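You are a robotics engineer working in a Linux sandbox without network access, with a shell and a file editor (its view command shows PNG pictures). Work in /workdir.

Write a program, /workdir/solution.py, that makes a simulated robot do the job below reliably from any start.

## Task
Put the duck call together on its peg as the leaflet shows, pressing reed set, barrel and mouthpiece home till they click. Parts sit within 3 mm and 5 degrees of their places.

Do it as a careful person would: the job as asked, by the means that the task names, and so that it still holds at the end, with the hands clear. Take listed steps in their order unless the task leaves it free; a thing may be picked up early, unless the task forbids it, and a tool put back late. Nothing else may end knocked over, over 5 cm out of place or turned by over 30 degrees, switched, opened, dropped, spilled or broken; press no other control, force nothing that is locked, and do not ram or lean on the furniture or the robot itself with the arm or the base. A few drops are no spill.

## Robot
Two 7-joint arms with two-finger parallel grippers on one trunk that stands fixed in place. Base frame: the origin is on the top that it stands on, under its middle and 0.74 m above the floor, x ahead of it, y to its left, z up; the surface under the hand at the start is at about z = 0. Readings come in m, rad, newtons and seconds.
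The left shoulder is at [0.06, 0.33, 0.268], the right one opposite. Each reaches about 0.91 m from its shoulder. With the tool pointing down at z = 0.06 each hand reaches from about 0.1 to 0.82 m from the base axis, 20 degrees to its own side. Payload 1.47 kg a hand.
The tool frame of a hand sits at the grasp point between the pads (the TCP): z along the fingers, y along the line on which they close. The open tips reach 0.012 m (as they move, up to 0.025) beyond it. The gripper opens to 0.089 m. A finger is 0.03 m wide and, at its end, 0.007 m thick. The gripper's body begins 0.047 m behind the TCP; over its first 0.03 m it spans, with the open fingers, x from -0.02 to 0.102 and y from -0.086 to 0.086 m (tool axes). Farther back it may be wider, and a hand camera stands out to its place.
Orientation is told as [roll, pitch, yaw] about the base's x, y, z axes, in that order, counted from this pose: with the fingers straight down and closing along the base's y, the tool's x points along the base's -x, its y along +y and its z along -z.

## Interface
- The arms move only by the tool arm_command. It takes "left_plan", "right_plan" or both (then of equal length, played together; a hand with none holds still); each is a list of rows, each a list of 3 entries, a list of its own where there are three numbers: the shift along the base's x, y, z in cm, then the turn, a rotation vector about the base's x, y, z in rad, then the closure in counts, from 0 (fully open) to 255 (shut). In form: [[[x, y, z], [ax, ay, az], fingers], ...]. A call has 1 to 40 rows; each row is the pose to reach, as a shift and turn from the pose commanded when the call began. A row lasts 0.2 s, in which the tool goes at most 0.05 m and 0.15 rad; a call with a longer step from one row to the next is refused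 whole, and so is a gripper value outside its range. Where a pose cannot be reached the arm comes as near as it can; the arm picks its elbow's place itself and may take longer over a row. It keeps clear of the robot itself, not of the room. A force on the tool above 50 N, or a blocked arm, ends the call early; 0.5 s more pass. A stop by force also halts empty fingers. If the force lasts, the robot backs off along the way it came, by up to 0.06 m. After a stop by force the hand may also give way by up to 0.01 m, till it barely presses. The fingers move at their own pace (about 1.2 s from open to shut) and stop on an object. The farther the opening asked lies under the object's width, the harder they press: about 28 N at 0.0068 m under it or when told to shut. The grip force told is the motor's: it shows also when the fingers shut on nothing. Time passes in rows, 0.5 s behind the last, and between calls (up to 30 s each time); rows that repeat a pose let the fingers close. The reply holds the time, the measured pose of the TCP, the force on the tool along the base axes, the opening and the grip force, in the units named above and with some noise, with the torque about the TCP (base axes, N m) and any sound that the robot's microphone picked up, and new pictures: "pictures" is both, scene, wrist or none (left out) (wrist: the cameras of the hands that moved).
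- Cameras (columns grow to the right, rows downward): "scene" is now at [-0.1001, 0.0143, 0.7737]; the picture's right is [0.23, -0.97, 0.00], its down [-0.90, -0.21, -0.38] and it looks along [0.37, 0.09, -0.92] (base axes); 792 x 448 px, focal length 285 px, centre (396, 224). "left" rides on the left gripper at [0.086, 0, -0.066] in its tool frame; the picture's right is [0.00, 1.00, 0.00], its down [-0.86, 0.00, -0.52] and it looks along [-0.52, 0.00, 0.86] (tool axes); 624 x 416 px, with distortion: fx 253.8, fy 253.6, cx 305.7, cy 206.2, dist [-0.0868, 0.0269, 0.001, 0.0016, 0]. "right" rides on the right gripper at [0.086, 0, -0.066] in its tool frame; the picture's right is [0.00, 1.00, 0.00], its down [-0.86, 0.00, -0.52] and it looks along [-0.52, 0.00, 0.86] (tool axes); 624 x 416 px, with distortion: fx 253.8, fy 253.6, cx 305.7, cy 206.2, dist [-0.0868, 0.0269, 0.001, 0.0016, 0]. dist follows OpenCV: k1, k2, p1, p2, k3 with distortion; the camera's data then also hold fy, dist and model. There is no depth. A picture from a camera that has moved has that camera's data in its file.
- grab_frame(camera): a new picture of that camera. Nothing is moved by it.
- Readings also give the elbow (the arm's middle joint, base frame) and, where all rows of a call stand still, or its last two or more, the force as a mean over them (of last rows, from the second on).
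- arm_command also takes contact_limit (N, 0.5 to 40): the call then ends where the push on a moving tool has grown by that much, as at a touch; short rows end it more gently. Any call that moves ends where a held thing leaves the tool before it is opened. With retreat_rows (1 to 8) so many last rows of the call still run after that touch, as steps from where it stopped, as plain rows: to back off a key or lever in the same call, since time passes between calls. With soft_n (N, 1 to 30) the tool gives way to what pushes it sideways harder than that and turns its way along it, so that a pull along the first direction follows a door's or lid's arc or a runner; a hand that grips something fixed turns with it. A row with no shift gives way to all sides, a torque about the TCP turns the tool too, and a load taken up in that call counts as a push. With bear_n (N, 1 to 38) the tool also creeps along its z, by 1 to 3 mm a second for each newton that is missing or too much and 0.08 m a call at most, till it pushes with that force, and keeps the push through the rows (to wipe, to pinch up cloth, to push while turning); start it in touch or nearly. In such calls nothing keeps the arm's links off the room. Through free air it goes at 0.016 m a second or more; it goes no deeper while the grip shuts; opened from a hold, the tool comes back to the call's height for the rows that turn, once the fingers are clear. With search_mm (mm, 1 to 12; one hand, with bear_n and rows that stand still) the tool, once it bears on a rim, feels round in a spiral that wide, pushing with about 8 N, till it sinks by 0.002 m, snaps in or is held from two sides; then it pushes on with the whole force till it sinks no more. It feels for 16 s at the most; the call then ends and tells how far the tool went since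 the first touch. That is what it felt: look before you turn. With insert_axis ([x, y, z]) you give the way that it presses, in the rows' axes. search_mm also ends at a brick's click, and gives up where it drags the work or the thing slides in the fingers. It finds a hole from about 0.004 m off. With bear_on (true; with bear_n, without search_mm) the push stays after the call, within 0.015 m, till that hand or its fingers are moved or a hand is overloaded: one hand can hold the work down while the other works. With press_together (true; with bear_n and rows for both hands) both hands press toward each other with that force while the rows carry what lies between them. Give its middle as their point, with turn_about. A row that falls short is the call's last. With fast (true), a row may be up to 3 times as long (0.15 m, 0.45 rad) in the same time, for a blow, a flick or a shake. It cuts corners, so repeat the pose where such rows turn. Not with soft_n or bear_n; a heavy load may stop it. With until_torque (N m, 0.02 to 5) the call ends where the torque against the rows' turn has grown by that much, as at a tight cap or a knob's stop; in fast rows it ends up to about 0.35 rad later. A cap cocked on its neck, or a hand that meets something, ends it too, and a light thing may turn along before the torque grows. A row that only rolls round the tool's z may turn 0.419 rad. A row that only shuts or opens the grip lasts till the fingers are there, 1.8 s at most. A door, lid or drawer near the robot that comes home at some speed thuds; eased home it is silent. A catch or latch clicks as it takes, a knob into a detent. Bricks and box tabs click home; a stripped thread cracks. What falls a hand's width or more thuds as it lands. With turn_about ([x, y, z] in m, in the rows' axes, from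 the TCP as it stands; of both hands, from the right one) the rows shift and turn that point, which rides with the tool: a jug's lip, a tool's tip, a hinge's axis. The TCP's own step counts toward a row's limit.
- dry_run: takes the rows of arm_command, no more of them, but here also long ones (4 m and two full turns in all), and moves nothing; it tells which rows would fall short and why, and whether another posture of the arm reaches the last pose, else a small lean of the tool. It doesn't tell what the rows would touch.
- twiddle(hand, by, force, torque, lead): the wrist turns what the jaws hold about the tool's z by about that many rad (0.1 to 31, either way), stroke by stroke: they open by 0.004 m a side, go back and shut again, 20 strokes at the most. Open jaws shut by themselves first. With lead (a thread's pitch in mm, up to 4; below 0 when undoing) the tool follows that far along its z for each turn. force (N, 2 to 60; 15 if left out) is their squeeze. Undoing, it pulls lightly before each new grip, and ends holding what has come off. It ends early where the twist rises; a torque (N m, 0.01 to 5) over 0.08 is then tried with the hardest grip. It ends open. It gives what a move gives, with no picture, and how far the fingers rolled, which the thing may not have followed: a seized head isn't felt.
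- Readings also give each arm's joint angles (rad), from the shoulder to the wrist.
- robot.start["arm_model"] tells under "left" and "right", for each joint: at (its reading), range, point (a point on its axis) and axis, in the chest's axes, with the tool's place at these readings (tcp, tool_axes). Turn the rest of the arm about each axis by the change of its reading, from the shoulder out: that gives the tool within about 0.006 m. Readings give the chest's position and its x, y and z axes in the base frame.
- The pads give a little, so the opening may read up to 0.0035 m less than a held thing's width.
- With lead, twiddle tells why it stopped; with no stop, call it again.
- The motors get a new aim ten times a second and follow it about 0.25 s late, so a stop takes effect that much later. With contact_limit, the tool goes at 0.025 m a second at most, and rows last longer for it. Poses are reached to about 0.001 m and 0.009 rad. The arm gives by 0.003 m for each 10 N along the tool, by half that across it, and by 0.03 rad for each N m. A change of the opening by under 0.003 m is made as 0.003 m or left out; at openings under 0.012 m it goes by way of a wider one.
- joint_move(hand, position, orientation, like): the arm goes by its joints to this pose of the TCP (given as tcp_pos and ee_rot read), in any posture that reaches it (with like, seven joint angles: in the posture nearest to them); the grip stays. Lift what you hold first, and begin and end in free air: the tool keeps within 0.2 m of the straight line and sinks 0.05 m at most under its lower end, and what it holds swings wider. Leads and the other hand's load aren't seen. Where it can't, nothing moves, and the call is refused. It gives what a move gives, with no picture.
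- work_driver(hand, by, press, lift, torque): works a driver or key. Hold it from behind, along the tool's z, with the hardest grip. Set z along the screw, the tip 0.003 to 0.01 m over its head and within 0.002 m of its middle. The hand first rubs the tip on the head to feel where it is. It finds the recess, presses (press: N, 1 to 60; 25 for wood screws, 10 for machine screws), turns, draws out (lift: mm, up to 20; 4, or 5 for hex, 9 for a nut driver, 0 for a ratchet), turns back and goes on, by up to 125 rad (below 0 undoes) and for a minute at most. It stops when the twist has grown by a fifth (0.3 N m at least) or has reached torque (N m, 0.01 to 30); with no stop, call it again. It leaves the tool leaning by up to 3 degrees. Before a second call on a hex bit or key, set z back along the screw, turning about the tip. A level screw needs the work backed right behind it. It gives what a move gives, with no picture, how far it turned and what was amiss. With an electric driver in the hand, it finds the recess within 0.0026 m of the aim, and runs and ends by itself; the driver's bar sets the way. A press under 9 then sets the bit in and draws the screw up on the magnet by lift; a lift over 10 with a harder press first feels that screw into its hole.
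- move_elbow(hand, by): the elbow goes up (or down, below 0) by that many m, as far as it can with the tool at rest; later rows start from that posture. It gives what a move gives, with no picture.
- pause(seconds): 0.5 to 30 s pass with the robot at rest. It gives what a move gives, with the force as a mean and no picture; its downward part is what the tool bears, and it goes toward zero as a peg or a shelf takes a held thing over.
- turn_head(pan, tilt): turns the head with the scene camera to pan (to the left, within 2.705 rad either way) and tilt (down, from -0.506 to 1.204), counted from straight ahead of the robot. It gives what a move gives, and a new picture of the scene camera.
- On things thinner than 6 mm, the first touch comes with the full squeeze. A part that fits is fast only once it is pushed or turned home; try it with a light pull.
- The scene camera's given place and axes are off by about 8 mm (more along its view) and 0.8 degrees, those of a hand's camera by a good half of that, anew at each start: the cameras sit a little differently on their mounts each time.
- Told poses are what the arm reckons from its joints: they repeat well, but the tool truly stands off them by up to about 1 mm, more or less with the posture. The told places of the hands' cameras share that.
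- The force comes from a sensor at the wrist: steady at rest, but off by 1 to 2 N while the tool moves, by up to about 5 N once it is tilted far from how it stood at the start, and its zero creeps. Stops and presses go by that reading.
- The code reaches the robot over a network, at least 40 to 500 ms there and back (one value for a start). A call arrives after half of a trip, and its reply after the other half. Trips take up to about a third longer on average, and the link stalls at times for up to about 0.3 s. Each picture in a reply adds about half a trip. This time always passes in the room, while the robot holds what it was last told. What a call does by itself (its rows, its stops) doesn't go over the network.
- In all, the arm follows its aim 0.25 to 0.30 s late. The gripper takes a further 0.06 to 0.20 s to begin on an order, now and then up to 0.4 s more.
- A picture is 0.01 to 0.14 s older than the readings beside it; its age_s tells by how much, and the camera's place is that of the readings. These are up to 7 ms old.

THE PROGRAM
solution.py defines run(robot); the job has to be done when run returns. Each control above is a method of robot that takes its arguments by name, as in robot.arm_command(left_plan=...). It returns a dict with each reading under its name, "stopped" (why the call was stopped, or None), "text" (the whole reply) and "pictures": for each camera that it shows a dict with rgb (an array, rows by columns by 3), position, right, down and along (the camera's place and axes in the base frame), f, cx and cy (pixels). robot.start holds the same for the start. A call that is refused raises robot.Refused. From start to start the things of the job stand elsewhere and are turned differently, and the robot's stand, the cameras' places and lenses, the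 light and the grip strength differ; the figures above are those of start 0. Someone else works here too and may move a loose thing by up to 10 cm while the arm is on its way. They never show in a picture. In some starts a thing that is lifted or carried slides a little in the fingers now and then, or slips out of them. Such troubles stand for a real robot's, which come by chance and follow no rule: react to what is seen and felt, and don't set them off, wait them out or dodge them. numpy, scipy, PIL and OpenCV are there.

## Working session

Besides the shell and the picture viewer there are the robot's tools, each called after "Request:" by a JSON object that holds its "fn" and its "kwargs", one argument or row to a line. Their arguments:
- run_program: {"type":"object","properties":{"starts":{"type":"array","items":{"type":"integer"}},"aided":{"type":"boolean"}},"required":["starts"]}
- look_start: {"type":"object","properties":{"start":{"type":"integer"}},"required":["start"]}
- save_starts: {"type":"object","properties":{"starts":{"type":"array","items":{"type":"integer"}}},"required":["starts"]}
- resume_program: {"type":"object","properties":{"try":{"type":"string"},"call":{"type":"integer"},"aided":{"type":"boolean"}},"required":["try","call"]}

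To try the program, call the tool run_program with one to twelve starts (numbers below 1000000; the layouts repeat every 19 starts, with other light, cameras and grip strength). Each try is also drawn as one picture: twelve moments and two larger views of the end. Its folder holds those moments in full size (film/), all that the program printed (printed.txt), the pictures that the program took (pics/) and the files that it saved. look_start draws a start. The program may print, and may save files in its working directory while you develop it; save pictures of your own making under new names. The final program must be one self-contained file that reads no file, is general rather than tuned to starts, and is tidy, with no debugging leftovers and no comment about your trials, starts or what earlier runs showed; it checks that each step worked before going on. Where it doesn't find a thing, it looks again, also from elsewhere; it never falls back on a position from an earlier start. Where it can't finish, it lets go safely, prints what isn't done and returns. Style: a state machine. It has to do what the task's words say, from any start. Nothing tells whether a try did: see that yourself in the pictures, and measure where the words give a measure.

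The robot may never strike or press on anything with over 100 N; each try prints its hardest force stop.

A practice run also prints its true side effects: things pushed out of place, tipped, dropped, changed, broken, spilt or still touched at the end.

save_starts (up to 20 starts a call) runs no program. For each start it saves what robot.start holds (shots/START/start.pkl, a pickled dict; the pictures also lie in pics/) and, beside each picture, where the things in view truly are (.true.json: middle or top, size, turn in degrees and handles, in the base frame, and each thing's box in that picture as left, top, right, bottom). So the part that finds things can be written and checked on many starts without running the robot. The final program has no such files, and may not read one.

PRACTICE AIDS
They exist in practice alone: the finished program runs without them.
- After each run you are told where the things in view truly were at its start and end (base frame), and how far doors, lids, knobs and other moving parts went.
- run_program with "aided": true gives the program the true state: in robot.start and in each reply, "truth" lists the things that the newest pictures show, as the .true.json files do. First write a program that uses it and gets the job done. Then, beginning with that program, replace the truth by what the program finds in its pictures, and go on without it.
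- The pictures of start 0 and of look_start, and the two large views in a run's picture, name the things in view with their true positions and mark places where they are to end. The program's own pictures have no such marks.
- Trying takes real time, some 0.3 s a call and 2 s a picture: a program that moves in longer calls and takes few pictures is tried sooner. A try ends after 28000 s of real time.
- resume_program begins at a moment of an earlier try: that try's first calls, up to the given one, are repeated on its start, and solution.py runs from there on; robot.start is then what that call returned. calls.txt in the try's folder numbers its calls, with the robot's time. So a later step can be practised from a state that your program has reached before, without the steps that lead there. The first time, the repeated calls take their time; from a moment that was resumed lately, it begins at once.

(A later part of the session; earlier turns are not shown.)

```bash
cd /workdir && ls -la . dev dev/src runs && cat dev/build.sh && cat dev/src/*.py
```

```text
.:
total 64
drwxr-xr-x  9 agent agent  4096 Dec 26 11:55 .
drwxr-xr-x 22 root  root   4096 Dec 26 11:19 ..
drwxr-xr-x  2 agent agent  4096 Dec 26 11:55 __pycache__
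drwxr-xr-x  3 agent agent  4096 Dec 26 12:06 dev
drwxr-xr-x  2 agent agent  4096 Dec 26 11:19 pics
drwxr-xr-x 19 agent agent  4096 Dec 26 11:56 runs
drwxr-xr-x 21 agent agent  4096 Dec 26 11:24 shots
-rw-r--r--  1 agent agent 22142 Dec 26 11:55 solution.py
drwxr-xr-x  3 agent agent  4096 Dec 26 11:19 start0
drwxr-xr-x  2 agent agent  4096 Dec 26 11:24 view

dev:
total 60
drwxr-xr-x 3 agent agent 4096 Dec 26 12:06 .
drwxr-xr-x 9 agent agent 4096 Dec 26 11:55 ..
-rw-r--r-- 1 agent agent 3625 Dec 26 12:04 ba.py
-rwxr-xr-x 1 agent agent  186 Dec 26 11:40 build.sh
-rw-r--r-- 1 agent agent 1826 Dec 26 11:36 common.py
-rw-r--r-- 1 agent agent 1750 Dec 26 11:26 explib.py
-rw-r--r-- 1 agent agent 1206 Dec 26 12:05 fingers.py
-rw-r--r-- 1 agent agent 1335 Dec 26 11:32 kin.py
-rw-r--r-- 1 agent agent  651 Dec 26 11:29 mont.py
drwxr-xr-x 2 agent agent 4096 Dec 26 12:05 src
-rw-r--r-- 1 agent agent  596 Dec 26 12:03 t1.py
-rw-r--r-- 1 agent agent 3265 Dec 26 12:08 t2.py
-rw-r--r-- 1 agent agent 1278 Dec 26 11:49 x_base.py
-rw-r--r-- 1 agent agent 1410 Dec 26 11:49 x_cal.py
-rw-r--r-- 1 agent agent 3047 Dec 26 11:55 x_geo.py

dev/src:
total 40
drwxr-xr-x 2 agent agent 4096 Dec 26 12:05 .
drwxr-xr-x 3 agent agent 4096 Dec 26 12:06 ..
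-rw-r--r-- 1 agent agent 2001 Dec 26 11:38 00_head.py
-rw-r--r-- 1 agent agent 5213 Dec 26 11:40 10_kin.py
-rw-r--r-- 1 agent agent 1445 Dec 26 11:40 20_world.py
-rw-r--r-- 1 agent agent 9158 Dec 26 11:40 30_arm.py
-rw-r--r-- 1 agent agent 4086 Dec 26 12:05 40_view.py

runs:
total 76
drwxr-xr-x 19 agent agent 4096 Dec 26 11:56 .
drwxr-xr-x  9 agent agent 4096 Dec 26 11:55 ..
drwxr-xr-x  3 agent agent 4096 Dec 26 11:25 002_start4
drwxr-xr-x  4 agent agent 4096 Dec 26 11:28 003_start0
drwxr-xr-x  4 agent agent 4096 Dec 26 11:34 004_start0
drwxr-xr-x  4 agent agent 4096 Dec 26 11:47 005_start0
drwxr-xr-x  4 agent agent 4096 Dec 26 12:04 006_start1
drwxr-xr-x  4 agent agent 4096 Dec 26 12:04 006_start10
drwxr-xr-x  4 agent agent 4096 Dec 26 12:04 006_start11
drwxr-xr-x  4 agent agent 4096 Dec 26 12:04 006_start12
drwxr-xr-x  4 agent agent 4096 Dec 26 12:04 006_start2
drwxr-xr-x  4 agent agent 4096 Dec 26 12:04 006_start3
drwxr-xr-x  4 agent agent 4096 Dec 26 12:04 006_start4
drwxr-xr-x  4 agent agent 4096 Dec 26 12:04 006_start5
drwxr-xr-x  4 agent agent 4096 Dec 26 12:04 006_start6
drwxr-xr-x  4 agent agent 4096 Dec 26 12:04 006_start7
drwxr-xr-x  4 agent agent 4096 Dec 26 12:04 006_start8
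drwxr-xr-x  4 agent agent 4096 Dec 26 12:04 006_start9
drwxr-xr-x  4 agent agent 4096 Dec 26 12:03 007_start0
#!/bin/bash
# build.sh [extra test file]: concatenates the sources (and a test driver) into solution.py
cd /workdir; cat dev/src/*.py $@ > solution.py; python3 -m py_compile solution.py
"""Puts the duck call together on its peg: insert, reed set, barrel, band, mouthpiece.

Lengths are in metres and angles in radians, in the robot's base frame unless said otherwise.
"""
import cv2
import numpy as np
from scipy import ndimage
from scipy.spatial.transform import Rotation

HANDS = ("left", "right")
SIDE = {"left": 1.0, "right": -1.0}
X, Y, Z = np.eye(3)
DOWN = np.diag([-1.0, 1.0, -1.0])      # tool axes with the fingers down, closing along y
MM = 0.001
DEG = np.pi / 180


# ---------------------------------------------------------------- geometry

def turn(vector):
    """Rotation matrix of a rotation vector."""
    return Rotation.from_rotvec(vector).as_matrix()


def turn_of(matrix):
    """Rotation vector of a rotation matrix."""
    return Rotation.from_matrix(matrix).as_rotvec()


def unit(v):
    return v / np.linalg.norm(v, axis=-1, keepdims=True)


def angle_between(a, b):
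    return float(np.arccos(np.clip(unit(a) @ unit(b), -1, 1)))


def swing(a, b):
    """The least rotation that takes direction a to direction b."""
    axis = np.cross(a, b)
    if np.linalg.norm(axis) < 1e-9:
        axis = np.cross(a, X if abs(a[0]) < 0.9 else Y)
    return turn(unit(axis) * angle_between(a, b))


def wrap(angle):
    return (angle + np.pi) % (2 * np.pi) - np.pi


class Pose:
    """A frame: origin p, and axes as the columns of R."""

    def __init__(self, p=(0, 0, 0), R=np.eye(3)):
        self.p, self.R = np.array(p, float), np.array(R, float)

    def __matmul__(self, other):
        return Pose(self.p + self.R @ other.p, self.R @ other.R)

    def __call__(self, points):
        return np.asarray(points) @ self.R.T + self.p

    def inverse(self):
        return Pose(-self.R.T @ self.p, self.R.T)

    def shifted(self, by):
        return Pose(self.p + by, self.R)

    def turned(self, vector, about):
        R = turn(vector)
        return Pose(about + R @ (self.p - about), R @ self.R)

    @property
    def axis(self):
        return self.R[:, 2]


# ---------------------------------------------------------------- arm model

OPEN = 0.0888


def tip_reach(opening):
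    """How far the finger tips lie beyond the TCP; the fingers swing on an arc as they close."""
    return np.sqrt(0.055 ** 2 - (0.0355 - (OPEN - opening) / 2) ** 2) - 0.030


def hand_balls(opening):
    """The hand as balls (x, y, z, radius) in the tool frame."""
    tip, half = tip_reach(opening), opening / 2
    balls = [(0.083, y, -0.068, 0.021) for y in (-0.01, 0.01)]
    balls += [(0.07, 0, -0.1, 0.02), (0.05, 0, -0.13, 0.02), (0, 0, -0.16, 0.045)]
    for s in (-1, 1):
        balls += [(x, s * (half + 0.0035), tip - z, 0.0045)
                  for x in (-0.011, 0, 0.011) for z in (0.0045, 0.012, 0.02)]
        balls += [(x, s * (half + 0.005), tip - z, 0.007)
                  for x in (-0.009, 0.009) for z in (0.028, 0.04)]
        balls += [(0, s * (half + 0.02), tip - 0.06, 0.019),
                  (0, s * (half / 2 + 0.042), tip - 0.082, 0.021),
                  (0, s * 0.02, -0.095, 0.04), (0, s * 0.012, -0.125, 0.04)]
    return np.array(balls)


class Kinematics:
    """One arm's forward and inverse kinematics, for many postures at once."""

    # Joint that carries the ball; its centre (ahead, outward, up) from the shoulder with the arm
    # straight up; its radius.
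    BALLS = [(1, (0, 0, 0), 0.055), (1, (0, -0.075, 0), 0.055), (1, (0, -0.075, 0.115), 0.06),
             (1, (0, 0, 0.12), 0.055), (2, (0, 0, 0.21), 0.052), (2, (0.0525, 0, 0.293), 0.06),
             (3, (0.0525, 0.08, 0.293), 0.055), (3, (-0.025, 0.08, 0.34), 0.055),
             (3, (-0.025, 0, 0.37), 0.052), (3, (-0.025, 0, 0.44), 0.045),
             (4, (-0.025, 0, 0.51), 0.045), (4, (-0.025, 0.04, 0.57), 0.04),
             (4, (-0.025, 0.055, 0.6355), 0.045), (5, (-0.025, 0, 0.6355), 0.048),
             (5, (-0.101, 0, 0.615), 0.048), (5, (-0.101, 0, 0.68), 0.045)]

    def __init__(self, start, hand):
        model = start["arm_model"][hand]
        chest = Pose(start["chest position"], np.transpose(start["chest axes"]))
        self.low, self.high = np.transpose(model["range"])
        self.points = chest(model["point"])
        self.axes = unit(np.array(model["axis"]) @ chest.R.T)
        tool = chest @ Pose(model["tcp"], turn(turn_of(np.transpose(model["tool_axes"]))))
        self.tool = tool
        R, t = self.links(-np.array([model["at"]]))
        self.tool = Pose(t[0, 6], R[0, 6]) @ tool
        self.points = np.einsum("jab,jb->ja", R[0], self.points) + t[0]
        self.axes = np.einsum("jab,jb->ja", R[0], self.axes)
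        self.shoulder = self.points[1]
        self.carrier = [b[0] for b in self.BALLS]
        self.centres = self.shoulder + np.array([b[1] for b in self.BALLS]) * (1, SIDE[hand], 1)
        self.radii = np.array([b[2] for b in self.BALLS])

    def links(self, q):
        """Rigid motion (R, t) of each link for postures q (n x 7)."""
        R, t = np.eye(3)[None], np.zeros((1, 3))
        Rs, ts = [], []
        for j in range(7):
            K = np.cross(np.eye(3), self.axes[j])
            a = q[:, j, None, None]
            own = np.eye(3) + np.sin(a) * K + (1 - np.cos(a)) * (K @ K)
            t = t + (R @ (self.points[j] - own @ self.points[j])[..., None])[..., 0]
            R = R @ own
            Rs.append(R)
            ts.append(t)
        return np.stack(Rs, 1), np.stack(ts, 1)

    def pose(self, q):
        R, t = self.links(np.array([q]))
        return Pose(t[0, 6], R[0, 6]) @ self.tool

    def solve(self, poses, seeds, rounds=40):
        """Postures near the seeds that reach the poses, and which of them do."""
        goal_p, goal_R = np.array([g.p for g in poses]), np.array([g.R for g in poses])
        q = np.array(seeds, float)
        for _ in range(rounds):
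            R, t = self.links(q)
            p = R[:, 6] @ self.tool.p + t[:, 6]
            twist = turn_of(goal_R @ (R[:, 6] @ self.tool.R).transpose(0, 2, 1))
            error = np.hstack([goal_p - p, 0.3 * twist])
            reached = np.linalg.norm(error, axis=1) < 2e-4
            if reached.all():
                break
            axes = np.einsum("njab,jb->nja", R, self.axes)
            points = np.einsum("njab,jb->nja", R, self.points) + t
            J = np.concatenate([np.cross(axes, p[:, None] - points), 0.3 * axes], 2)
            gram = J.transpose(0, 2, 1) @ J + 2e-4 * np.eye(6)
            step = (J @ np.linalg.solve(gram, error[..., None]))[..., 0]
            step *= 0.5 / np.maximum(np.abs(step).max(1, keepdims=True), 0.5)
            q = np.clip(q + step, self.low + 0.04, self.high - 0.04)
        return q, reached

    def balls(self, q, carried):
        """Ball centres (n x m x 3) and radii of the arm, followed by the carried balls."""
        R, t = self.links(q)
        arm = np.einsum("njab,jb->nja", R[:, self.carrier], self.centres) + t[:, self.carrier]
        hand = self.tool(carried[:, :3]) @ R[:, 6].transpose(0, 2, 1) + t[:, 6, None]
        return np.concatenate([arm, hand], 1), np.r_[self.radii, carried[:, 3]]

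    def slack(self, q):
        """How far each posture is from its nearest joint limit."""
        return np.minimum(q - self.low, self.high - q).min(-1)


# ---------------------------------------------------------------- obstacles

class Box:
    def __init__(self, pose, low, high):
        self.back = pose.inverse()
        self.middle, self.half = np.add(low, high) / 2, np.subtract(high, low) / 2

    def distance(self, points):
        d = np.abs(self.back(points) - self.middle) - self.half
        return np.linalg.norm(np.maximum(d, 0), axis=-1) + np.minimum(d.max(-1), 0)


class Drum:
    """A cylinder from a to b."""

    def __init__(self, a, b, radius):
        a, b = np.array(a, float), np.array(b, float)
        self.middle, self.axis = (a + b) / 2, unit(b - a)
        self.half, self.radius = np.linalg.norm(b - a) / 2, radius

    def distance(self, points):
        d = points - self.middle
        along = d @ self.axis
        out = np.sqrt(np.maximum((d * d).sum(-1) - along ** 2, 0)) - self.radius
        end = np.abs(along) - self.half
        inside = np.minimum(np.maximum(out, end), 0)
        return np.hypot(np.maximum(out, 0), np.maximum(end, 0)) + inside


MAST = [Drum((0, 0, 0), (0, 0, 0.046), 0.051), Drum((0, 0, 0), (0, 0, 0.09), 0.036),
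        Box(Pose(), (-0.08, -0.023, 0.088), (0.078, 0.023, 0.116)),
        Drum((-0.01, 0, 0.11), (-0.13, 0, 0.75), 0.022),
        Drum((-0.11, 0, 0.7), (-0.11, 0, 0.9), 0.09)]
COLUMNS = [Drum((0.06, y, 0), (0.06, y, top), radius)
           for y in (-0.33, 0.33) for top, radius in ((0.012, 0.064), (0.2, 0.048))]


# ---------------------------------------------------------------- moving an arm

class Setback(Exception):
    """A step did not work; the state machine decides what to do about it."""


class Rig:
    """The robot with its newest readings, and what is known to be in its way."""

    def __init__(self, robot):
        self.robot, self.reading = robot, robot.start
        self.obstacles = {}
        self.arms = {hand: Arm(self, hand) for hand in HANDS}

    def call(self, control, **arguments):
        self.reading = getattr(self.robot, control)(**arguments)
        return self.reading


class Arm:
    TRAVEL_GAP = 0.012

    def __init__(self, rig, hand):
        self.rig, self.hand = rig, hand
        self.model = Kinematics(rig.robot.start, hand)
        self.closure = 0
        self.load = np.zeros((0, 4))        # what the hand holds, as balls in the tool frame
        self.random = np.random.default_rng(0)

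    def read(self, name):
        return np.array(self.rig.reading[f"{self.hand}_{name}"], float)

    @property
    def pose(self):
        return Pose(self.read("tcp_pos"),
                    Rotation.from_euler("xyz", self.read("ee_rot")).as_matrix() @ DOWN)

    @property
    def q(self):
        return self.read("joint angles")

    @property
    def opening(self):
        return min(float(self.read("grip_width")), OPEN)

    @property
    def other(self):
        return self.rig.arms[HANDS[self.hand == "left"]]

    def carried(self):
        return np.vstack([hand_balls(self.opening), self.load])

    # -- planning

    def gap(self, q, carried=None, ignore=(), alone=False):
        """Least free space round the arm in each posture; bigger links are given more room."""
        carried = self.carried() if carried is None else carried
        centres, radii = self.model.balls(np.atleast_2d(q), carried)
        near = centres[..., 2].copy()
        for name, shapes in self.rig.obstacles.items():
            for shape in () if name in ignore else shapes:
                near = np.minimum(near, shape.distance(centres))
        near -= 0.25 * radii
        for shape in MAST + COLUMNS:
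            near[:, 4:] = np.minimum(near[:, 4:], shape.distance(centres[:, 4:]))
        gap = (near - radii).min(1)
        big = np.flatnonzero(radii > 0.018)
        wrist = big[big >= 12]
        pairs = [(centres[:, wrist], radii[wrist], centres[:, :5], radii[:5])]
        if not alone:
            theirs, their_radii = self.other.model.balls(self.other.q[None], self.other.carried())
            wide = their_radii > 0.018
            pairs.append((centres[:, big], radii[big], theirs[:, wide], their_radii[wide] + 0.03))
        for a, ra, b, rb in pairs:
            apart = np.linalg.norm(a[:, :, None] - b[:, None], axis=-1) - ra[:, None] - rb
            gap = np.minimum(gap, apart.min((1, 2)))
        return gap

    def postures(self, poses):
        """Postures that reach the poses: (index of the pose, posture), several for each."""
        seeds, index = [], []
        for i, pose in enumerate(poses):
            to = pose.p - 0.2 * pose.axis - self.model.shoulder
            heading = -SIDE[self.hand] * np.arctan2(to[1], to[0])
            for twist in (-0.9, 0.0, 0.9):
                for wrist, roll in ((0, -2.0), (0, 0.0), (0, 2.0), (-1.5, 0.0), (1.5, 0.0)):
                    seeds.append((heading - twist, -0.3, twist, 2.4, wrist, 1.0, roll))
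                    index.append(i)
        index = np.array(index)
        q, reached = self.model.solve([poses[i] for i in index], seeds)
        return index[reached], q[reached]

    def strain(self, q):
        """How awkward postures are: near a joint's limit, twisted, or with the elbow low."""
        elbow = self.model.balls(q, np.zeros((0, 4)))[0][:, 5, 2]
        return (6 * np.maximum(0.35 - self.model.slack(q), 0) + 0.25 * np.abs(q[:, 2])
                + 0.1 * np.abs(q[:, 4]) + 8 * np.maximum(0.45 - elbow, 0))

    def follow(self, q, goals, steps=4):
        """Postures (steps x n x 7) on straight ways from q to the goals; which ways succeed."""
        R, t = self.model.links(q)
        starts = [Pose(t[i, 6], R[i, 6]) @ self.model.tool for i in range(len(q))]
        twists = turn_of(np.array([g.R @ s.R.T for s, g in zip(starts, goals)]))
        way, fine = [], np.ones(len(q), bool)
        for share in np.arange(1, steps + 1) / steps:
            between = [Pose(s.p + share * (g.p - s.p), turned @ s.R)
                       for s, g, turned in zip(starts, goals, turn(share * twists))]
            after, reached = self.model.solve(between, q, 12)
            fine &= reached & (np.abs(after - q).max(1) < 0.7)
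            way.append(after)
            q = after
        return np.array(way), fine

    def route(self, goal, ignore=()):
        """Corner postures of a free way through joint space, or None."""
        start = self.q
        need = min(self.TRAVEL_GAP, self.gap([start, goal], ignore=ignore).min() - MM)

        def free(corners):
            for a, b in zip(corners, corners[1:]):
                count = int(np.abs(b - a).max() / 0.035) + 2
                if self.gap(np.linspace(a, b, count), ignore=ignore).min() < need:
                    return False
            return True

        if free([start, goal]):
            return [goal]
        ends = [self.model.pose(start), self.model.pose(goal)]
        raised = [Pose((*e.p[:2], max(e.p[2] + 0.03, height)), e.R)
                  for height in (0.15, 0.22, 0.3) for e in ends]
        above = self.model.solve(raised, [start, goal] * 3)[0].reshape(3, 2, 7)
        ways = [way for a, b in above for way in ([a], [b], [a, b])]
        for spread in np.linspace(0.2, 1.0, 90):
            a, b = above[self.random.integers(3)]
            via = (a + b) / 2 + spread * self.random.normal(size=7) * (1, 0.7, 0.7, 0.7, 1, 1, 1)
            via = np.clip(via, self.model.low + 0.1, self.model.high - 0.1)
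            if self.gap(via, ignore=ignore)[0] > need:
                ways += [[via], [a, via, b]]
        ways.sort(key=lambda w: np.linalg.norm(np.diff([start, *w, goal], axis=0), axis=1).sum())
        return next(([*w, goal] for w in ways if free([start, *w, goal])), None)

    # -- moving

    def travel(self, goal, ignore=()):
        """Goes through free air to a posture; tells whether it got there."""
        corners = self.route(goal, ignore)
        if corners is None:
            return False
        for corner in corners:
            start = self.q
            count = int(np.ceil((np.abs(corner - start) / (1, 1, 1, 1, 1.5, 1.5, 3)).max() + 1e-6))
            for q in np.linspace(start, corner, count + 1)[1:]:
                pose = self.model.pose(q)
                angles = Rotation.from_matrix(pose.R @ DOWN).as_euler("xyz")
                try:
                    reply = self.rig.call("joint_move", hand=self.hand, position=pose.p.tolist(),
                                          orientation=angles.tolist(), like=q.tolist())
                except self.rig.robot.Refused:
                    return False
                if reply["stopped"] or np.abs(self.q - q).max() > 0.5:
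                    return False
        return True

    def reach(self, poses, ignore=()):
        """Travels to whichever of the poses is easiest; returns that pose, or None."""
        index, q = self.postures(poses)
        if len(q):
            cost = self.strain(q) + 0.15 * np.abs(q - self.q).sum(1)
            cost[self.gap(q, ignore=ignore) < 0.008] = np.inf
            for k in np.argsort(cost)[:6]:
                if np.isfinite(cost[k]) and self.travel(q[k], ignore):
                    return poses[index[k]]
        return None

    def rows(self, goal, step, hold=0):
        here = self.pose
        shift, twist = goal.p - here.p, turn_of(goal.R @ here.R.T)
        count = int(np.ceil(max(np.linalg.norm(shift) / step, np.linalg.norm(twist) / 0.12, 1)))
        count = min(count, 40 - hold)
        shares = np.r_[np.arange(1, count + 1) / count, np.ones(hold)]
        return [[(100 * s * shift).tolist(), (s * twist).tolist(), self.closure] for s in shares]

    def can_glide(self, goal):
        reply = self.rig.robot.dry_run(**{self.hand + "_plan": self.rows(goal, 0.02)})
        return "fall short" not in reply["text"]

    def glide(self, goal, step=0.025, hold=0, **options):
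        """Moves the tool straight to a pose; returns the reply."""
        plan = {self.hand + "_plan": self.rows(goal, step, hold)}
        return self.rig.call("arm_command", pictures="none", **plan, **options)

    def settle(self, goal):
        """Glides to a pose and trims what error is left."""
        for _ in range(3):
            self.glide(goal, hold=1)
            here = self.pose
            if (np.linalg.norm(goal.p - here.p) < 0.4 * MM
                    and np.linalg.norm(turn_of(goal.R @ here.R.T)) < 0.006):
                break

    def grip(self, opening):
        self.closure = int(np.clip(round(255 * (1 - opening / OPEN)), 0, 255))
        self.rig.call("arm_command", pictures="none",
                      **{self.hand + "_plan": [[[0, 0, 0], [0, 0, 0], self.closure]] * 2})


# ---------------------------------------------------------------- pictures

NOMINAL_MOUNT = Pose((0.0865, 0, -0.0661),
                     turn(turn_of([[0, -0.856, -0.517], [1, 0, 0], [0, -0.517, 0.856]])))


class View:
    """A picture of a hand camera, with the tool's pose and opening when it was taken."""

    def __init__(self, picture, tool, opening, mount):
        self.tool, self.opening, self.mount = tool, opening, mount
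        self.focal = np.array([picture["f"], picture.get("fy", picture["f"])])
        self.centre = np.array([picture["cx"], picture["cy"]])
        self.dist = np.array(picture.get("dist", np.zeros(5)), float)
        self.rgb = cv2.GaussianBlur(picture["rgb"].astype(np.float32), (0, 0), 0.7)
        self.height, self.width = self.rgb.shape[:2]

    @property
    def camera(self):
        return self.tool @ self.mount

    def pixels(self, points):
        """Pixels of points given in the camera's frame."""
        x, y = np.clip(points[..., :2] / np.maximum(points[..., 2:], 0.005), -2.5, 2.5).T
        k1, k2, p1, p2, k3 = self.dist
        r2 = x * x + y * y
        radial = 1 + r2 * (k1 + r2 * (k2 + r2 * k3))
        bent = (x * radial + 2 * p1 * x * y + p2 * (r2 + 2 * x * x),
                y * radial + 2 * p2 * x * y + p1 * (r2 + 2 * y * y))
        return np.transpose(bent) * self.focal + self.centre

    def project(self, points):
        return self.pixels(self.camera.inverse()(points))

    def at_height(self, pixels, z):
        """Where the pixels' rays meet the level z."""
        seen = (np.reshape(pixels, (-1, 1, 2)) - self.centre) / self.focal
        xy = cv2.undistortPoints(seen, np.eye(3), self.dist)[:, 0]
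        camera = self.camera
        rays = np.c_[xy, np.ones(len(xy))] @ camera.R.T
        return camera.p + rays * ((z - camera.p[2]) / np.minimum(rays[:, 2], -1e-3))[:, None]

    def inside(self, pixels, border=3):
        return ((pixels >= border) & (pixels < (self.width - border, self.height - border))).all(-1)


def sample(image, pixels):
    """Interpolated values of an image at an n x m x 2 array of pixels."""
    return cv2.remap(image, pixels.astype(np.float32), None, cv2.INTER_LINEAR,
                     borderMode=cv2.BORDER_REPLICATE)


def find_steps(image, pixels, normals, reach):
    """Along each normal, the offset of the strongest step and its size.

    In a one-channel image only falling steps count; in a colour image any change does.
    """
    side = 3 if reach < 4 else 5
    offsets = np.arange(-2 * reach - side, 2 * reach + side + 1) / 2
    lines = sample(image, pixels[:, None] + offsets[:, None] * normals[:, None])
    kernel = np.r_[np.ones(side), 0, -np.ones(side)] / side
    step = ndimage.correlate1d(lines, kernel, axis=1)[:, side:-side]
    step = np.linalg.norm(step, axis=2) if step.ndim == 3 else step
    offsets = offsets[side:-side]
    best = np.clip((step * (1 - 0.3 * (offsets / reach) ** 2)).argmax(1), 1, len(offsets) - 2)
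    before, peak, after = (step[np.arange(len(best)), best + k] for k in (-1, 0, 1))
    bend = np.minimum(before - 2 * peak + after, -1e-6)
    return offsets[best] + np.clip(0.5 * (before - after) / bend, -1, 1) / 2, peak


def adjust(pixels_of, x, normals, offsets, weights, spread, scale):
    """Robust least squares: parameters that move an outline by the offsets along its normals.

    The parameters are held near zero within their spreads. A common swelling of the outline, as
    blur and sharpening make it, is solved for as well. Returns them and the offsets left over.
    """
    here = pixels_of(x)
    J = np.transpose([((pixels_of(x + 0.01 * d) - here) * normals).sum(1) / 0.01
                      for d in np.diag(spread)] + [np.full(len(here), 0.3)])
    left = offsets
    for soft in (4, 2, 1, 1):
        w = weights / (1 + (left / (soft * scale)) ** 2) / (2 * scale) ** 2
        step = np.linalg.solve((J.T * w) @ J + np.eye(len(x) + 1),
                               (J.T * w) @ offsets - np.r_[x / spread, 0])
        left = offsets - J @ step
    return x + step[:-1] * spread, left
```

```bash
cd /workdir && cat dev/common.py dev/x_base.py dev/x_geo.py dev/fingers.py dev/t2.py dev/mont.py
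```

```text
import numpy as np, pickle, json, cv2, glob, os
from scipy.spatial.transform import Rotation as Rot
def start(s): return pickle.load(open(f'/workdir/shots/{s}/start.pkl','rb'))
def truth(s):
    seen={}
    for c in ['scene','left','right']:
        for t in json.load(open(f'/workdir/shots/{s}/pics/000_{c}.true.json'))['things']:
            if t['name']=='leaflet' and 'leaflet' in seen and seen['leaflet']['centre']!=t['centre']:
                seen['leaflet2']=t
            else: seen[t['name']]=t
    return seen
def loadpic(path):
    d=json.load(open(path.replace('.png','.json')))
    d['rgb']=cv2.imread(path)[:,:,::-1].copy()
    return d
def back(p,u,v,z):
    K=np.array([[p['f'],0,p['cx']],[0,p.get('fy',p['f']),p['cy']],[0,0,1.]])
    xy=cv2.undistortPoints(np.array([[[u,v]]],float),K,np.array(p.get('dist',np.zeros(5)),float))[0,0]
    d=xy[0]*np.array(p['right'])+xy[1]*np.array(p['down'])+np.array(p['along'])
    o=np.array(p['position'])
    return o+d*(z-o[2])/d[2]
def proj(p,X):
    X=np.atleast_2d(X)-np.array(p['position'])
    c=X@np.array([p['right'],p['down'],p['along']]).T
    x,y=c[:,0]/c[:,2],c[:,1]/c[:,2]
    k1,k2,p1,p2,k3=p.get('dist',np.zeros(5)); r2=x*x+y*y; g=1+k1*r2+k2*r2*r2+k3*r2**3
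    xd=x*g+2*p1*x*y+p2*(r2+2*x*x); yd=y*g+p1*(r2+2*y*y)+2*p2*x*y
    return np.c_[xd*p['f']+p['cx'],yd*p.get('fy',p['f'])+p['cy']]
def circ(c,r,n=48):
    a=np.linspace(0,2*np.pi,n+1); return np.array(c)+r*np.c_[np.cos(a),np.sin(a),0*a]
def draw(im,uv,S,col=(255,0,255),off=(0,0)):
    cv2.polylines(im,[np.round(((uv-off+0.5)*S-0.5)*16).astype(np.int32)],False,col,1,cv2.LINE_AA,4)
def boxlines(lo,hi):
    x0,y0,z0=lo;x1,y1,z1=hi
    L=[np.array([[x0,y0,z],[x1,y0,z],[x1,y1,z],[x0,y1,z],[x0,y0,z]]) for z in (z0,z1)]
    return L+[np.array([[x,y,z0],[x,y,z1]]) for x in (x0,x1) for y in (y0,y1)]
import pickle
np.set_printoptions(precision=4,suppress=True,linewidth=200)
MOUNT0=Pose((0.0865,0,-0.0661),np.array([[0,1,0],[-0.856,0,-0.517],[-0.517,0,0.856]]).T)
def truth_obstacles(rig):
    T=rig.robot.start['truth']
    for i,t in enumerate(T):
        c=np.array(t['centre'])
        if t['name']=='leaflet':
            F=Pose((c[0],c[1],0),turn(Z*(t['yaw']+90)*DEG))
            rig.obstacles[f'l{i}']=[Box(F@Pose((-0.097,0,0),turn(Y*np.arctan2(0.193,0.265))),(0,-0.21,0),(0.1,0.21,0.33))]
        else: rig.obstacles[f'o{i}']=[Drum((c[0],c[1],0),(c[0],c[1],t['foot_top_z'][1]),0.036)]
    rig.obstacles['mid']=[Box(Pose(),(0.15,-0.2,0),(0.3,0.2,0.055))]
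    rig.obstacles['walls']=[Box(Pose(),(-0.3,0.42,0),(1,1,0.17)),Box(Pose(),(-0.3,-1,0),(1,-0.5,0.27)),Box(Pose(),(0.43,0.3,0),(1,1,0.27))]
def snap(arm,tag,log):
    r=arm.rig.call('grab_frame',camera=arm.hand) if False else arm.rig.robot.grab_frame(camera=arm.hand)
    log.append(dict(tag=tag,hand=arm.hand,pic=r['pictures'][arm.hand],pose=(arm.pose.p,arm.pose.R),q=arm.q,w=arm.opening,keys={k:v for k,v in r.items() if k not in('pictures',)}))
def cam_pose(target,dist,tilt,head):
    R=turn(Z*head)@turn(Y*(31.1*DEG-tilt))@DOWN
    along=R@MOUNT0.axis
    return Pose(np.array(target)-dist*along-R@MOUNT0.p,R)
def run(robot):
    rig=Rig(robot); truth_obstacles(rig); log=[]; T={t['name']:t for t in robot.start['truth']}
    rig.obstacles['mid']=[Box(Pose((0.209,0.009,0)),(-0.04,-0.055,0),(0.04,0.055,0.02)),Drum((0.209,0.009,0),(0.209,0.009,0.055),0.008),Drum((0.261,0.133,0),(0.261,0.133,0.02),0.03)]
    for k in [k for k in rig.obstacles if k[0]=='o']: rig.obstacles[k][0].radius=0.022
    park={h:Pose((0.27,0.45*SIDE[h],0.36),DOWN) for h in HANDS}
    for h in HANDS: rig.arms[h].reach([park[h]])
    L,Rr=rig.arms['left'],rig.arms['right']
    def shot(arm,poses,tag):
        if arm.reach(poses): rig.call('pause',seconds=0.5); snap(arm,tag,log)
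        else: print('no',tag)
    A=np.arange(0,6.28,0.4)
    shot(Rr,[cam_pose((0.212,-0.217,0.035),0.125,72*DEG,a) for a in A],'insert')
    shot(Rr,[cam_pose((0.212,-0.217,0.063),0.135,0,a) for a in A],'insert')
    shot(Rr,[cam_pose((0.209,0.009,0.03),0.13,72*DEG,a) for a in A],'peg')
    shot(Rr,[cam_pose((0.209,0.009,0.05),0.14,0,a) for a in A],'peg')
    Rr.reach([park['right']])
    shot(L,[cam_pose((0.313,0.252,0.02),0.115,70*DEG,a) for a in A],'mouth')
    shot(L,[cam_pose((0.313,0.252,0.028),0.14,0,a) for a in A],'mouth')
    shot(L,[cam_pose((0.224,0.238,0.016),0.155,0,a) for a in A],'barrel')
    shot(L,[cam_pose((0.191,0.151,0.008),0.155,0,a) for a in A],'reed')
    shot(L,[cam_pose((0.191,0.151,0.008),0.11,65*DEG,a) for a in (43*DEG,223*DEG)],'reed')
    shot(L,[cam_pose((0.068,0.06,0.008),0.14,40*DEG,a) for a in A],'band')
    shot(L,[cam_pose((0.068,0.06,0.008),0.19,5*DEG,a) for a in A],'band')
    def show(hold,view,name,c,z,yaws,lying):
        c=np.array(c)
        rig.obstacles={k:v for k,v in rig.obstacles.items() if not(k[0]=='o' and np.hypot(*(v[0].middle-c)[:2])<0.01)}
        hold.grip(0.055)
        P=hold.reach([Pose((c[0],c[1],z+0.07),turn(Z*a)@DOWN) for a in yaws])
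        if P is None: print('cannot',name); return
        hold.settle(P.shifted(-0.07*Z)); hold.grip(0); print(name,hold.opening,hold.read('gripper_force'),hold.pose.p)
        hold.glide(P); snap(hold,name+' held',log); back=hold.q; s=SIDE[hold.hand]
        H=Pose((0.27,0.03*s,0.27),turn(X*-s*60*DEG)@turn(Z*-s*90*DEG)@DOWN)
        print(hold.reach([H]) is not None)
        mid=hold.pose((0,0,0.015))
        dirs=[-hold.pose.axis] if not lying else [-hold.pose.axis,unit(hold.pose.R@(1,0,-0.45)),unit(hold.pose.R@(1,0,-0.1))]
        for d in dirs:
            Rs=[turn(d*a)@swing(MOUNT0.axis,d) for a in A]
            shot(view,[Pose(mid-dist*d-R@MOUNT0.p,R) for R in Rs for dist in ([0.17] if not lying else [0.19])],name+' shown')
        view.reach([park[view.hand]])
        hold.travel(back); hold.glide(P.shifted(-0.069*Z)); hold.grip(0.055); hold.glide(P); hold.grip(OPEN)
    show(L,Rr,'mouth',(0.313,0.252,0),0.036,A,False)
    show(L,Rr,'barrel',(0.224,0.238,0),0.028,[-31*DEG],True)
    show(L,Rr,'reed',(0.191,0.151,0),0.0265,[-47*DEG],True)
    L.reach([park['left']])
    show(Rr,L,'insert',(0.212,-0.217,0),0.06,A,False)
    pickle.dump(log,open('log.pkl','wb'))
import sys; sys.path.insert(0,'dev')
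from ba import *
exec(open('dev/src/40_view.py').read())
data=[]
for run in ['runs/005_start0']+sorted(glob.glob('runs/006_start*')):
    log=pickle.load(open(run+'/log.pkl','rb')); res=pickle.load(open(run+'/ba.pkl','rb'))
    for h in HANDS:
        L=[e for e in log if e['hand']==h and e['tag'] in('cal','survey')]
        med=np.median([e['pic']['rgb'] for e in L],0)
        data.append((run,h,res[h,'tcp'],View(dict(L[0]['pic'],rgb=med),Pose(),0.0887,NOMINAL_MOUNT),L))
def mount(x): return Pose(NOMINAL_MOUNT.p+x[:3]*MM,turn(x[3:6]*DEG)@NOMINAL_MOUNT.R)
if __name__=='__main__':
    v=data[0][3]; M=mount(data[0][2])
    def hit(u,vv,ax,val):
        uv=np.array([[30+(u+.5)/2.8-.5,250+(vv-704+.5)/2.8-.5]]); d=M.R@undist(data[0][4][0]['pic'],uv)[0]; return (M.p+d*(val-M.p[ax])/d[ax])*1e3
    for n,u,vv in [('A',208,1035),('B',333,838),('C',338,836),('D',390,748),('E',432,747),('K1',75,1110),('K2',118,1060),('K3',165,1042),('K4',25,1160)]: print(n,hit(u,vv,0,0.015))
    for n,u,vv in [('F',443,756),('G',484,875),('H',392,1120)]: print(n,hit(u,vv,1,-0.04435))
    for n,u,vv in [('F',1079,758),('G',1043,878),('H',1122,1125)]: print(n,hit(u,vv,1,0.04435))
import sys; sys.path.insert(0,'dev')
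from fingers import *
def lines(g):
    return np.array([[(g[0],g[1],-25),(g[0]+g[10],g[1]+g[11],-13)],[(g[2],g[3],-1),(g[2],g[3]+g[12],8)],[(g[4],49.6,g[5]),(g[4],46.8,g[5])],[(10,g[6],g[7]),(-11,g[6]+g[13],g[7])],[(g[8],g[9],7),(g[8],g[9]+g[14],-20)]])*MM
N=[14,8,4,12,16]
def pts(g):
    L=lines(g); P=np.vstack([np.linspace(a,b,n) for (a,b),n in zip(L,N)]); T=np.vstack([np.tile(unit(b-a),(n,1)) for (a,b),n in zip(L,N)])
    return np.vstack([P,P*(1,-1,1)]),np.vstack([T,-T*(1,-1,1)])
def outline(v,x,g):
    P,T=pts(g); B=mount(x).inverse(); uv=v.pixels(B(P)); t=unit(v.pixels(B(P+1e-4*T))-uv); return uv,np.c_[-t[:,1],t[:,0]]
g0=np.array([8.4,58,15.5,51.2,15.4,10.4,44.3,10.5,-13.7,44.2,0,0,0,0,0])
obs=[]
for run,h,xb,v,L in data:
    x=xb.copy(); dark=-v.rgb.mean(2)
    for reach in (8,4,2):
        uv,n=outline(v,x,g0); off,pk=find_steps(dark,uv,n,reach)
        x=xb+adjust(lambda d:outline(v,xb+d,g0)[0],x-xb,n,off,(pk>10)*1.,np.array([3,3,3,.3,.3,.3]),0.3)[0]
    obs.append((uv+off[:,None]*n,n,pk))
def res(z):
    g=z[:15]; out=[(g-g0)/2]
    for i,(run,h,xb,v,L) in enumerate(data):
        x=z[15+7*i:22+7*i]; uv,_=outline(v,x[:6],g); e,n,pk=obs[i]
        out+=[(((e-uv)*n).sum(1)-x[6])/0.25,(x[:6]-xb)/[.5,.5,.7,.06,.06,.08],[x[6]/0.3]]
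    return np.concatenate(out)
z=np.r_[g0,np.concatenate([np.r_[d[2],0] for d in data])]
for it in range(3):
    for i,(run,h,xb,v,L) in enumerate(data):
        uv,n=outline(v,z[15+7*i:21+7*i],z[:15]); off,pk=find_steps(-v.rgb.mean(2),uv,n,(4,2,2)[it]); obs[i]=(uv+off[:,None]*n,n,pk)
    r=least_squares(res,z,loss='soft_l1',max_nfev=25,x_scale=np.r_[np.ones(15),np.tile([1,1,1,.1,.1,.1,.2],len(data))]); z=r.x
g=r.x[:15]; print(g.round(2).tolist()); D=r.x[15:].reshape(-1,7); dd=D[:,:6]-np.array([d[2] for d in data]); print('vs BA mean',dd.mean(0),'std',dd.std(0),'swell',D[:,6].mean(),D[:,6].std())
print('left',dd[::2].mean(0),'right',dd[1::2].mean(0))
E=np.array([((obs[i][0]-outline(data[i][3],D[i,:6],g)[0])*obs[i][1]).sum(1)-D[i,6] for i in range(len(data))]); print(E.mean(0).round(2)); print(E.std())
# finger-only estimates
F=[]
for i,(run,h,xb,v,L) in enumerate(data):
    e,n,pk=obs[i]; x=least_squares(lambda x:np.r_[(((e-outline(v,x[:6],g)[0])*n).sum(1)-x[6])/0.2,x/[5,3,6,.35,.35,.35,.3]],np.zeros(7),loss='soft_l1').x; F.append(x[:6]-xb)
    m1,m2=mount(x),mount(xb); F[-1]=np.r_[F[-1],[np.linalg.norm(v.pixels(m1.inverse()([p]))-v.pixels(m2.inverse()([p]))) for p in ((0,0,0.02),(0,0,0.1))]]
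F=np.array(F); print('finger only vs BA',F.mean(0),F.std(0))
for i in range(len(data)): print(data[i][0][-7:],data[i][1][0],E[i].std().round(2),dd[i].round(2),np.array([E[i][a:b].mean() for a,b in zip(np.cumsum([0]+N+N)[:-1],np.cumsum(N+N))]).round(1))
ims=[]
for i in (0,5,6,12,15,22):
    v=data[i][3]; uv,_=outline(v,D[i,:6],g); o=np.round(uv[24]).astype(int)-[45,20]
    im=cv2.resize((255*(v.rgb[o[1]:o[1]+85,o[0]:o[0]+85]/255)**0.5).astype(np.uint8),None,fx=6,fy=6,interpolation=cv2.INTER_CUBIC)
    for p,c in ((uv,(255,0,255)),(obs[i][0],(0,255,0))):
        for q in p: cv2.circle(im,tuple(np.round((q-o+.5)*6-.5).astype(int).tolist()),2,c,-1)
    ims.append(im)
cv2.imwrite('view/a.png',np.vstack([np.hstack(ims[i:i+3]) for i in (0,3)])[:,:,::-1])
import sys
from PIL import Image, ImageDraw
# usage: mont.py out cols scale [rot] files...
out,cols,scale=sys.argv[1],int(sys.argv[2]),float(sys.argv[3]); fs=sys.argv[4:]
rot=0
if fs[0]=='rot': rot=180; fs=fs[1:]
ims=[Image.open(f).convert('RGB').rotate(rot) for f in fs]
w=int(max(i.width for i in ims)*scale); h=int(max(i.height for i in ims)*scale)
W=Image.new('RGB',(w*cols,h*((len(ims)+cols-1)//cols)))
for k,(i,f) in enumerate(zip(ims,fs)):
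    i=i.resize((int(i.width*scale),int(i.height*scale)),Image.LANCZOS)
    ImageDraw.Draw(i).text((3,3),'/'.join(f.split('/')[-3::2]),fill=(255,0,255))
    W.paste(i,((k%cols)*w,(k//cols)*h))
W.save(out)
```

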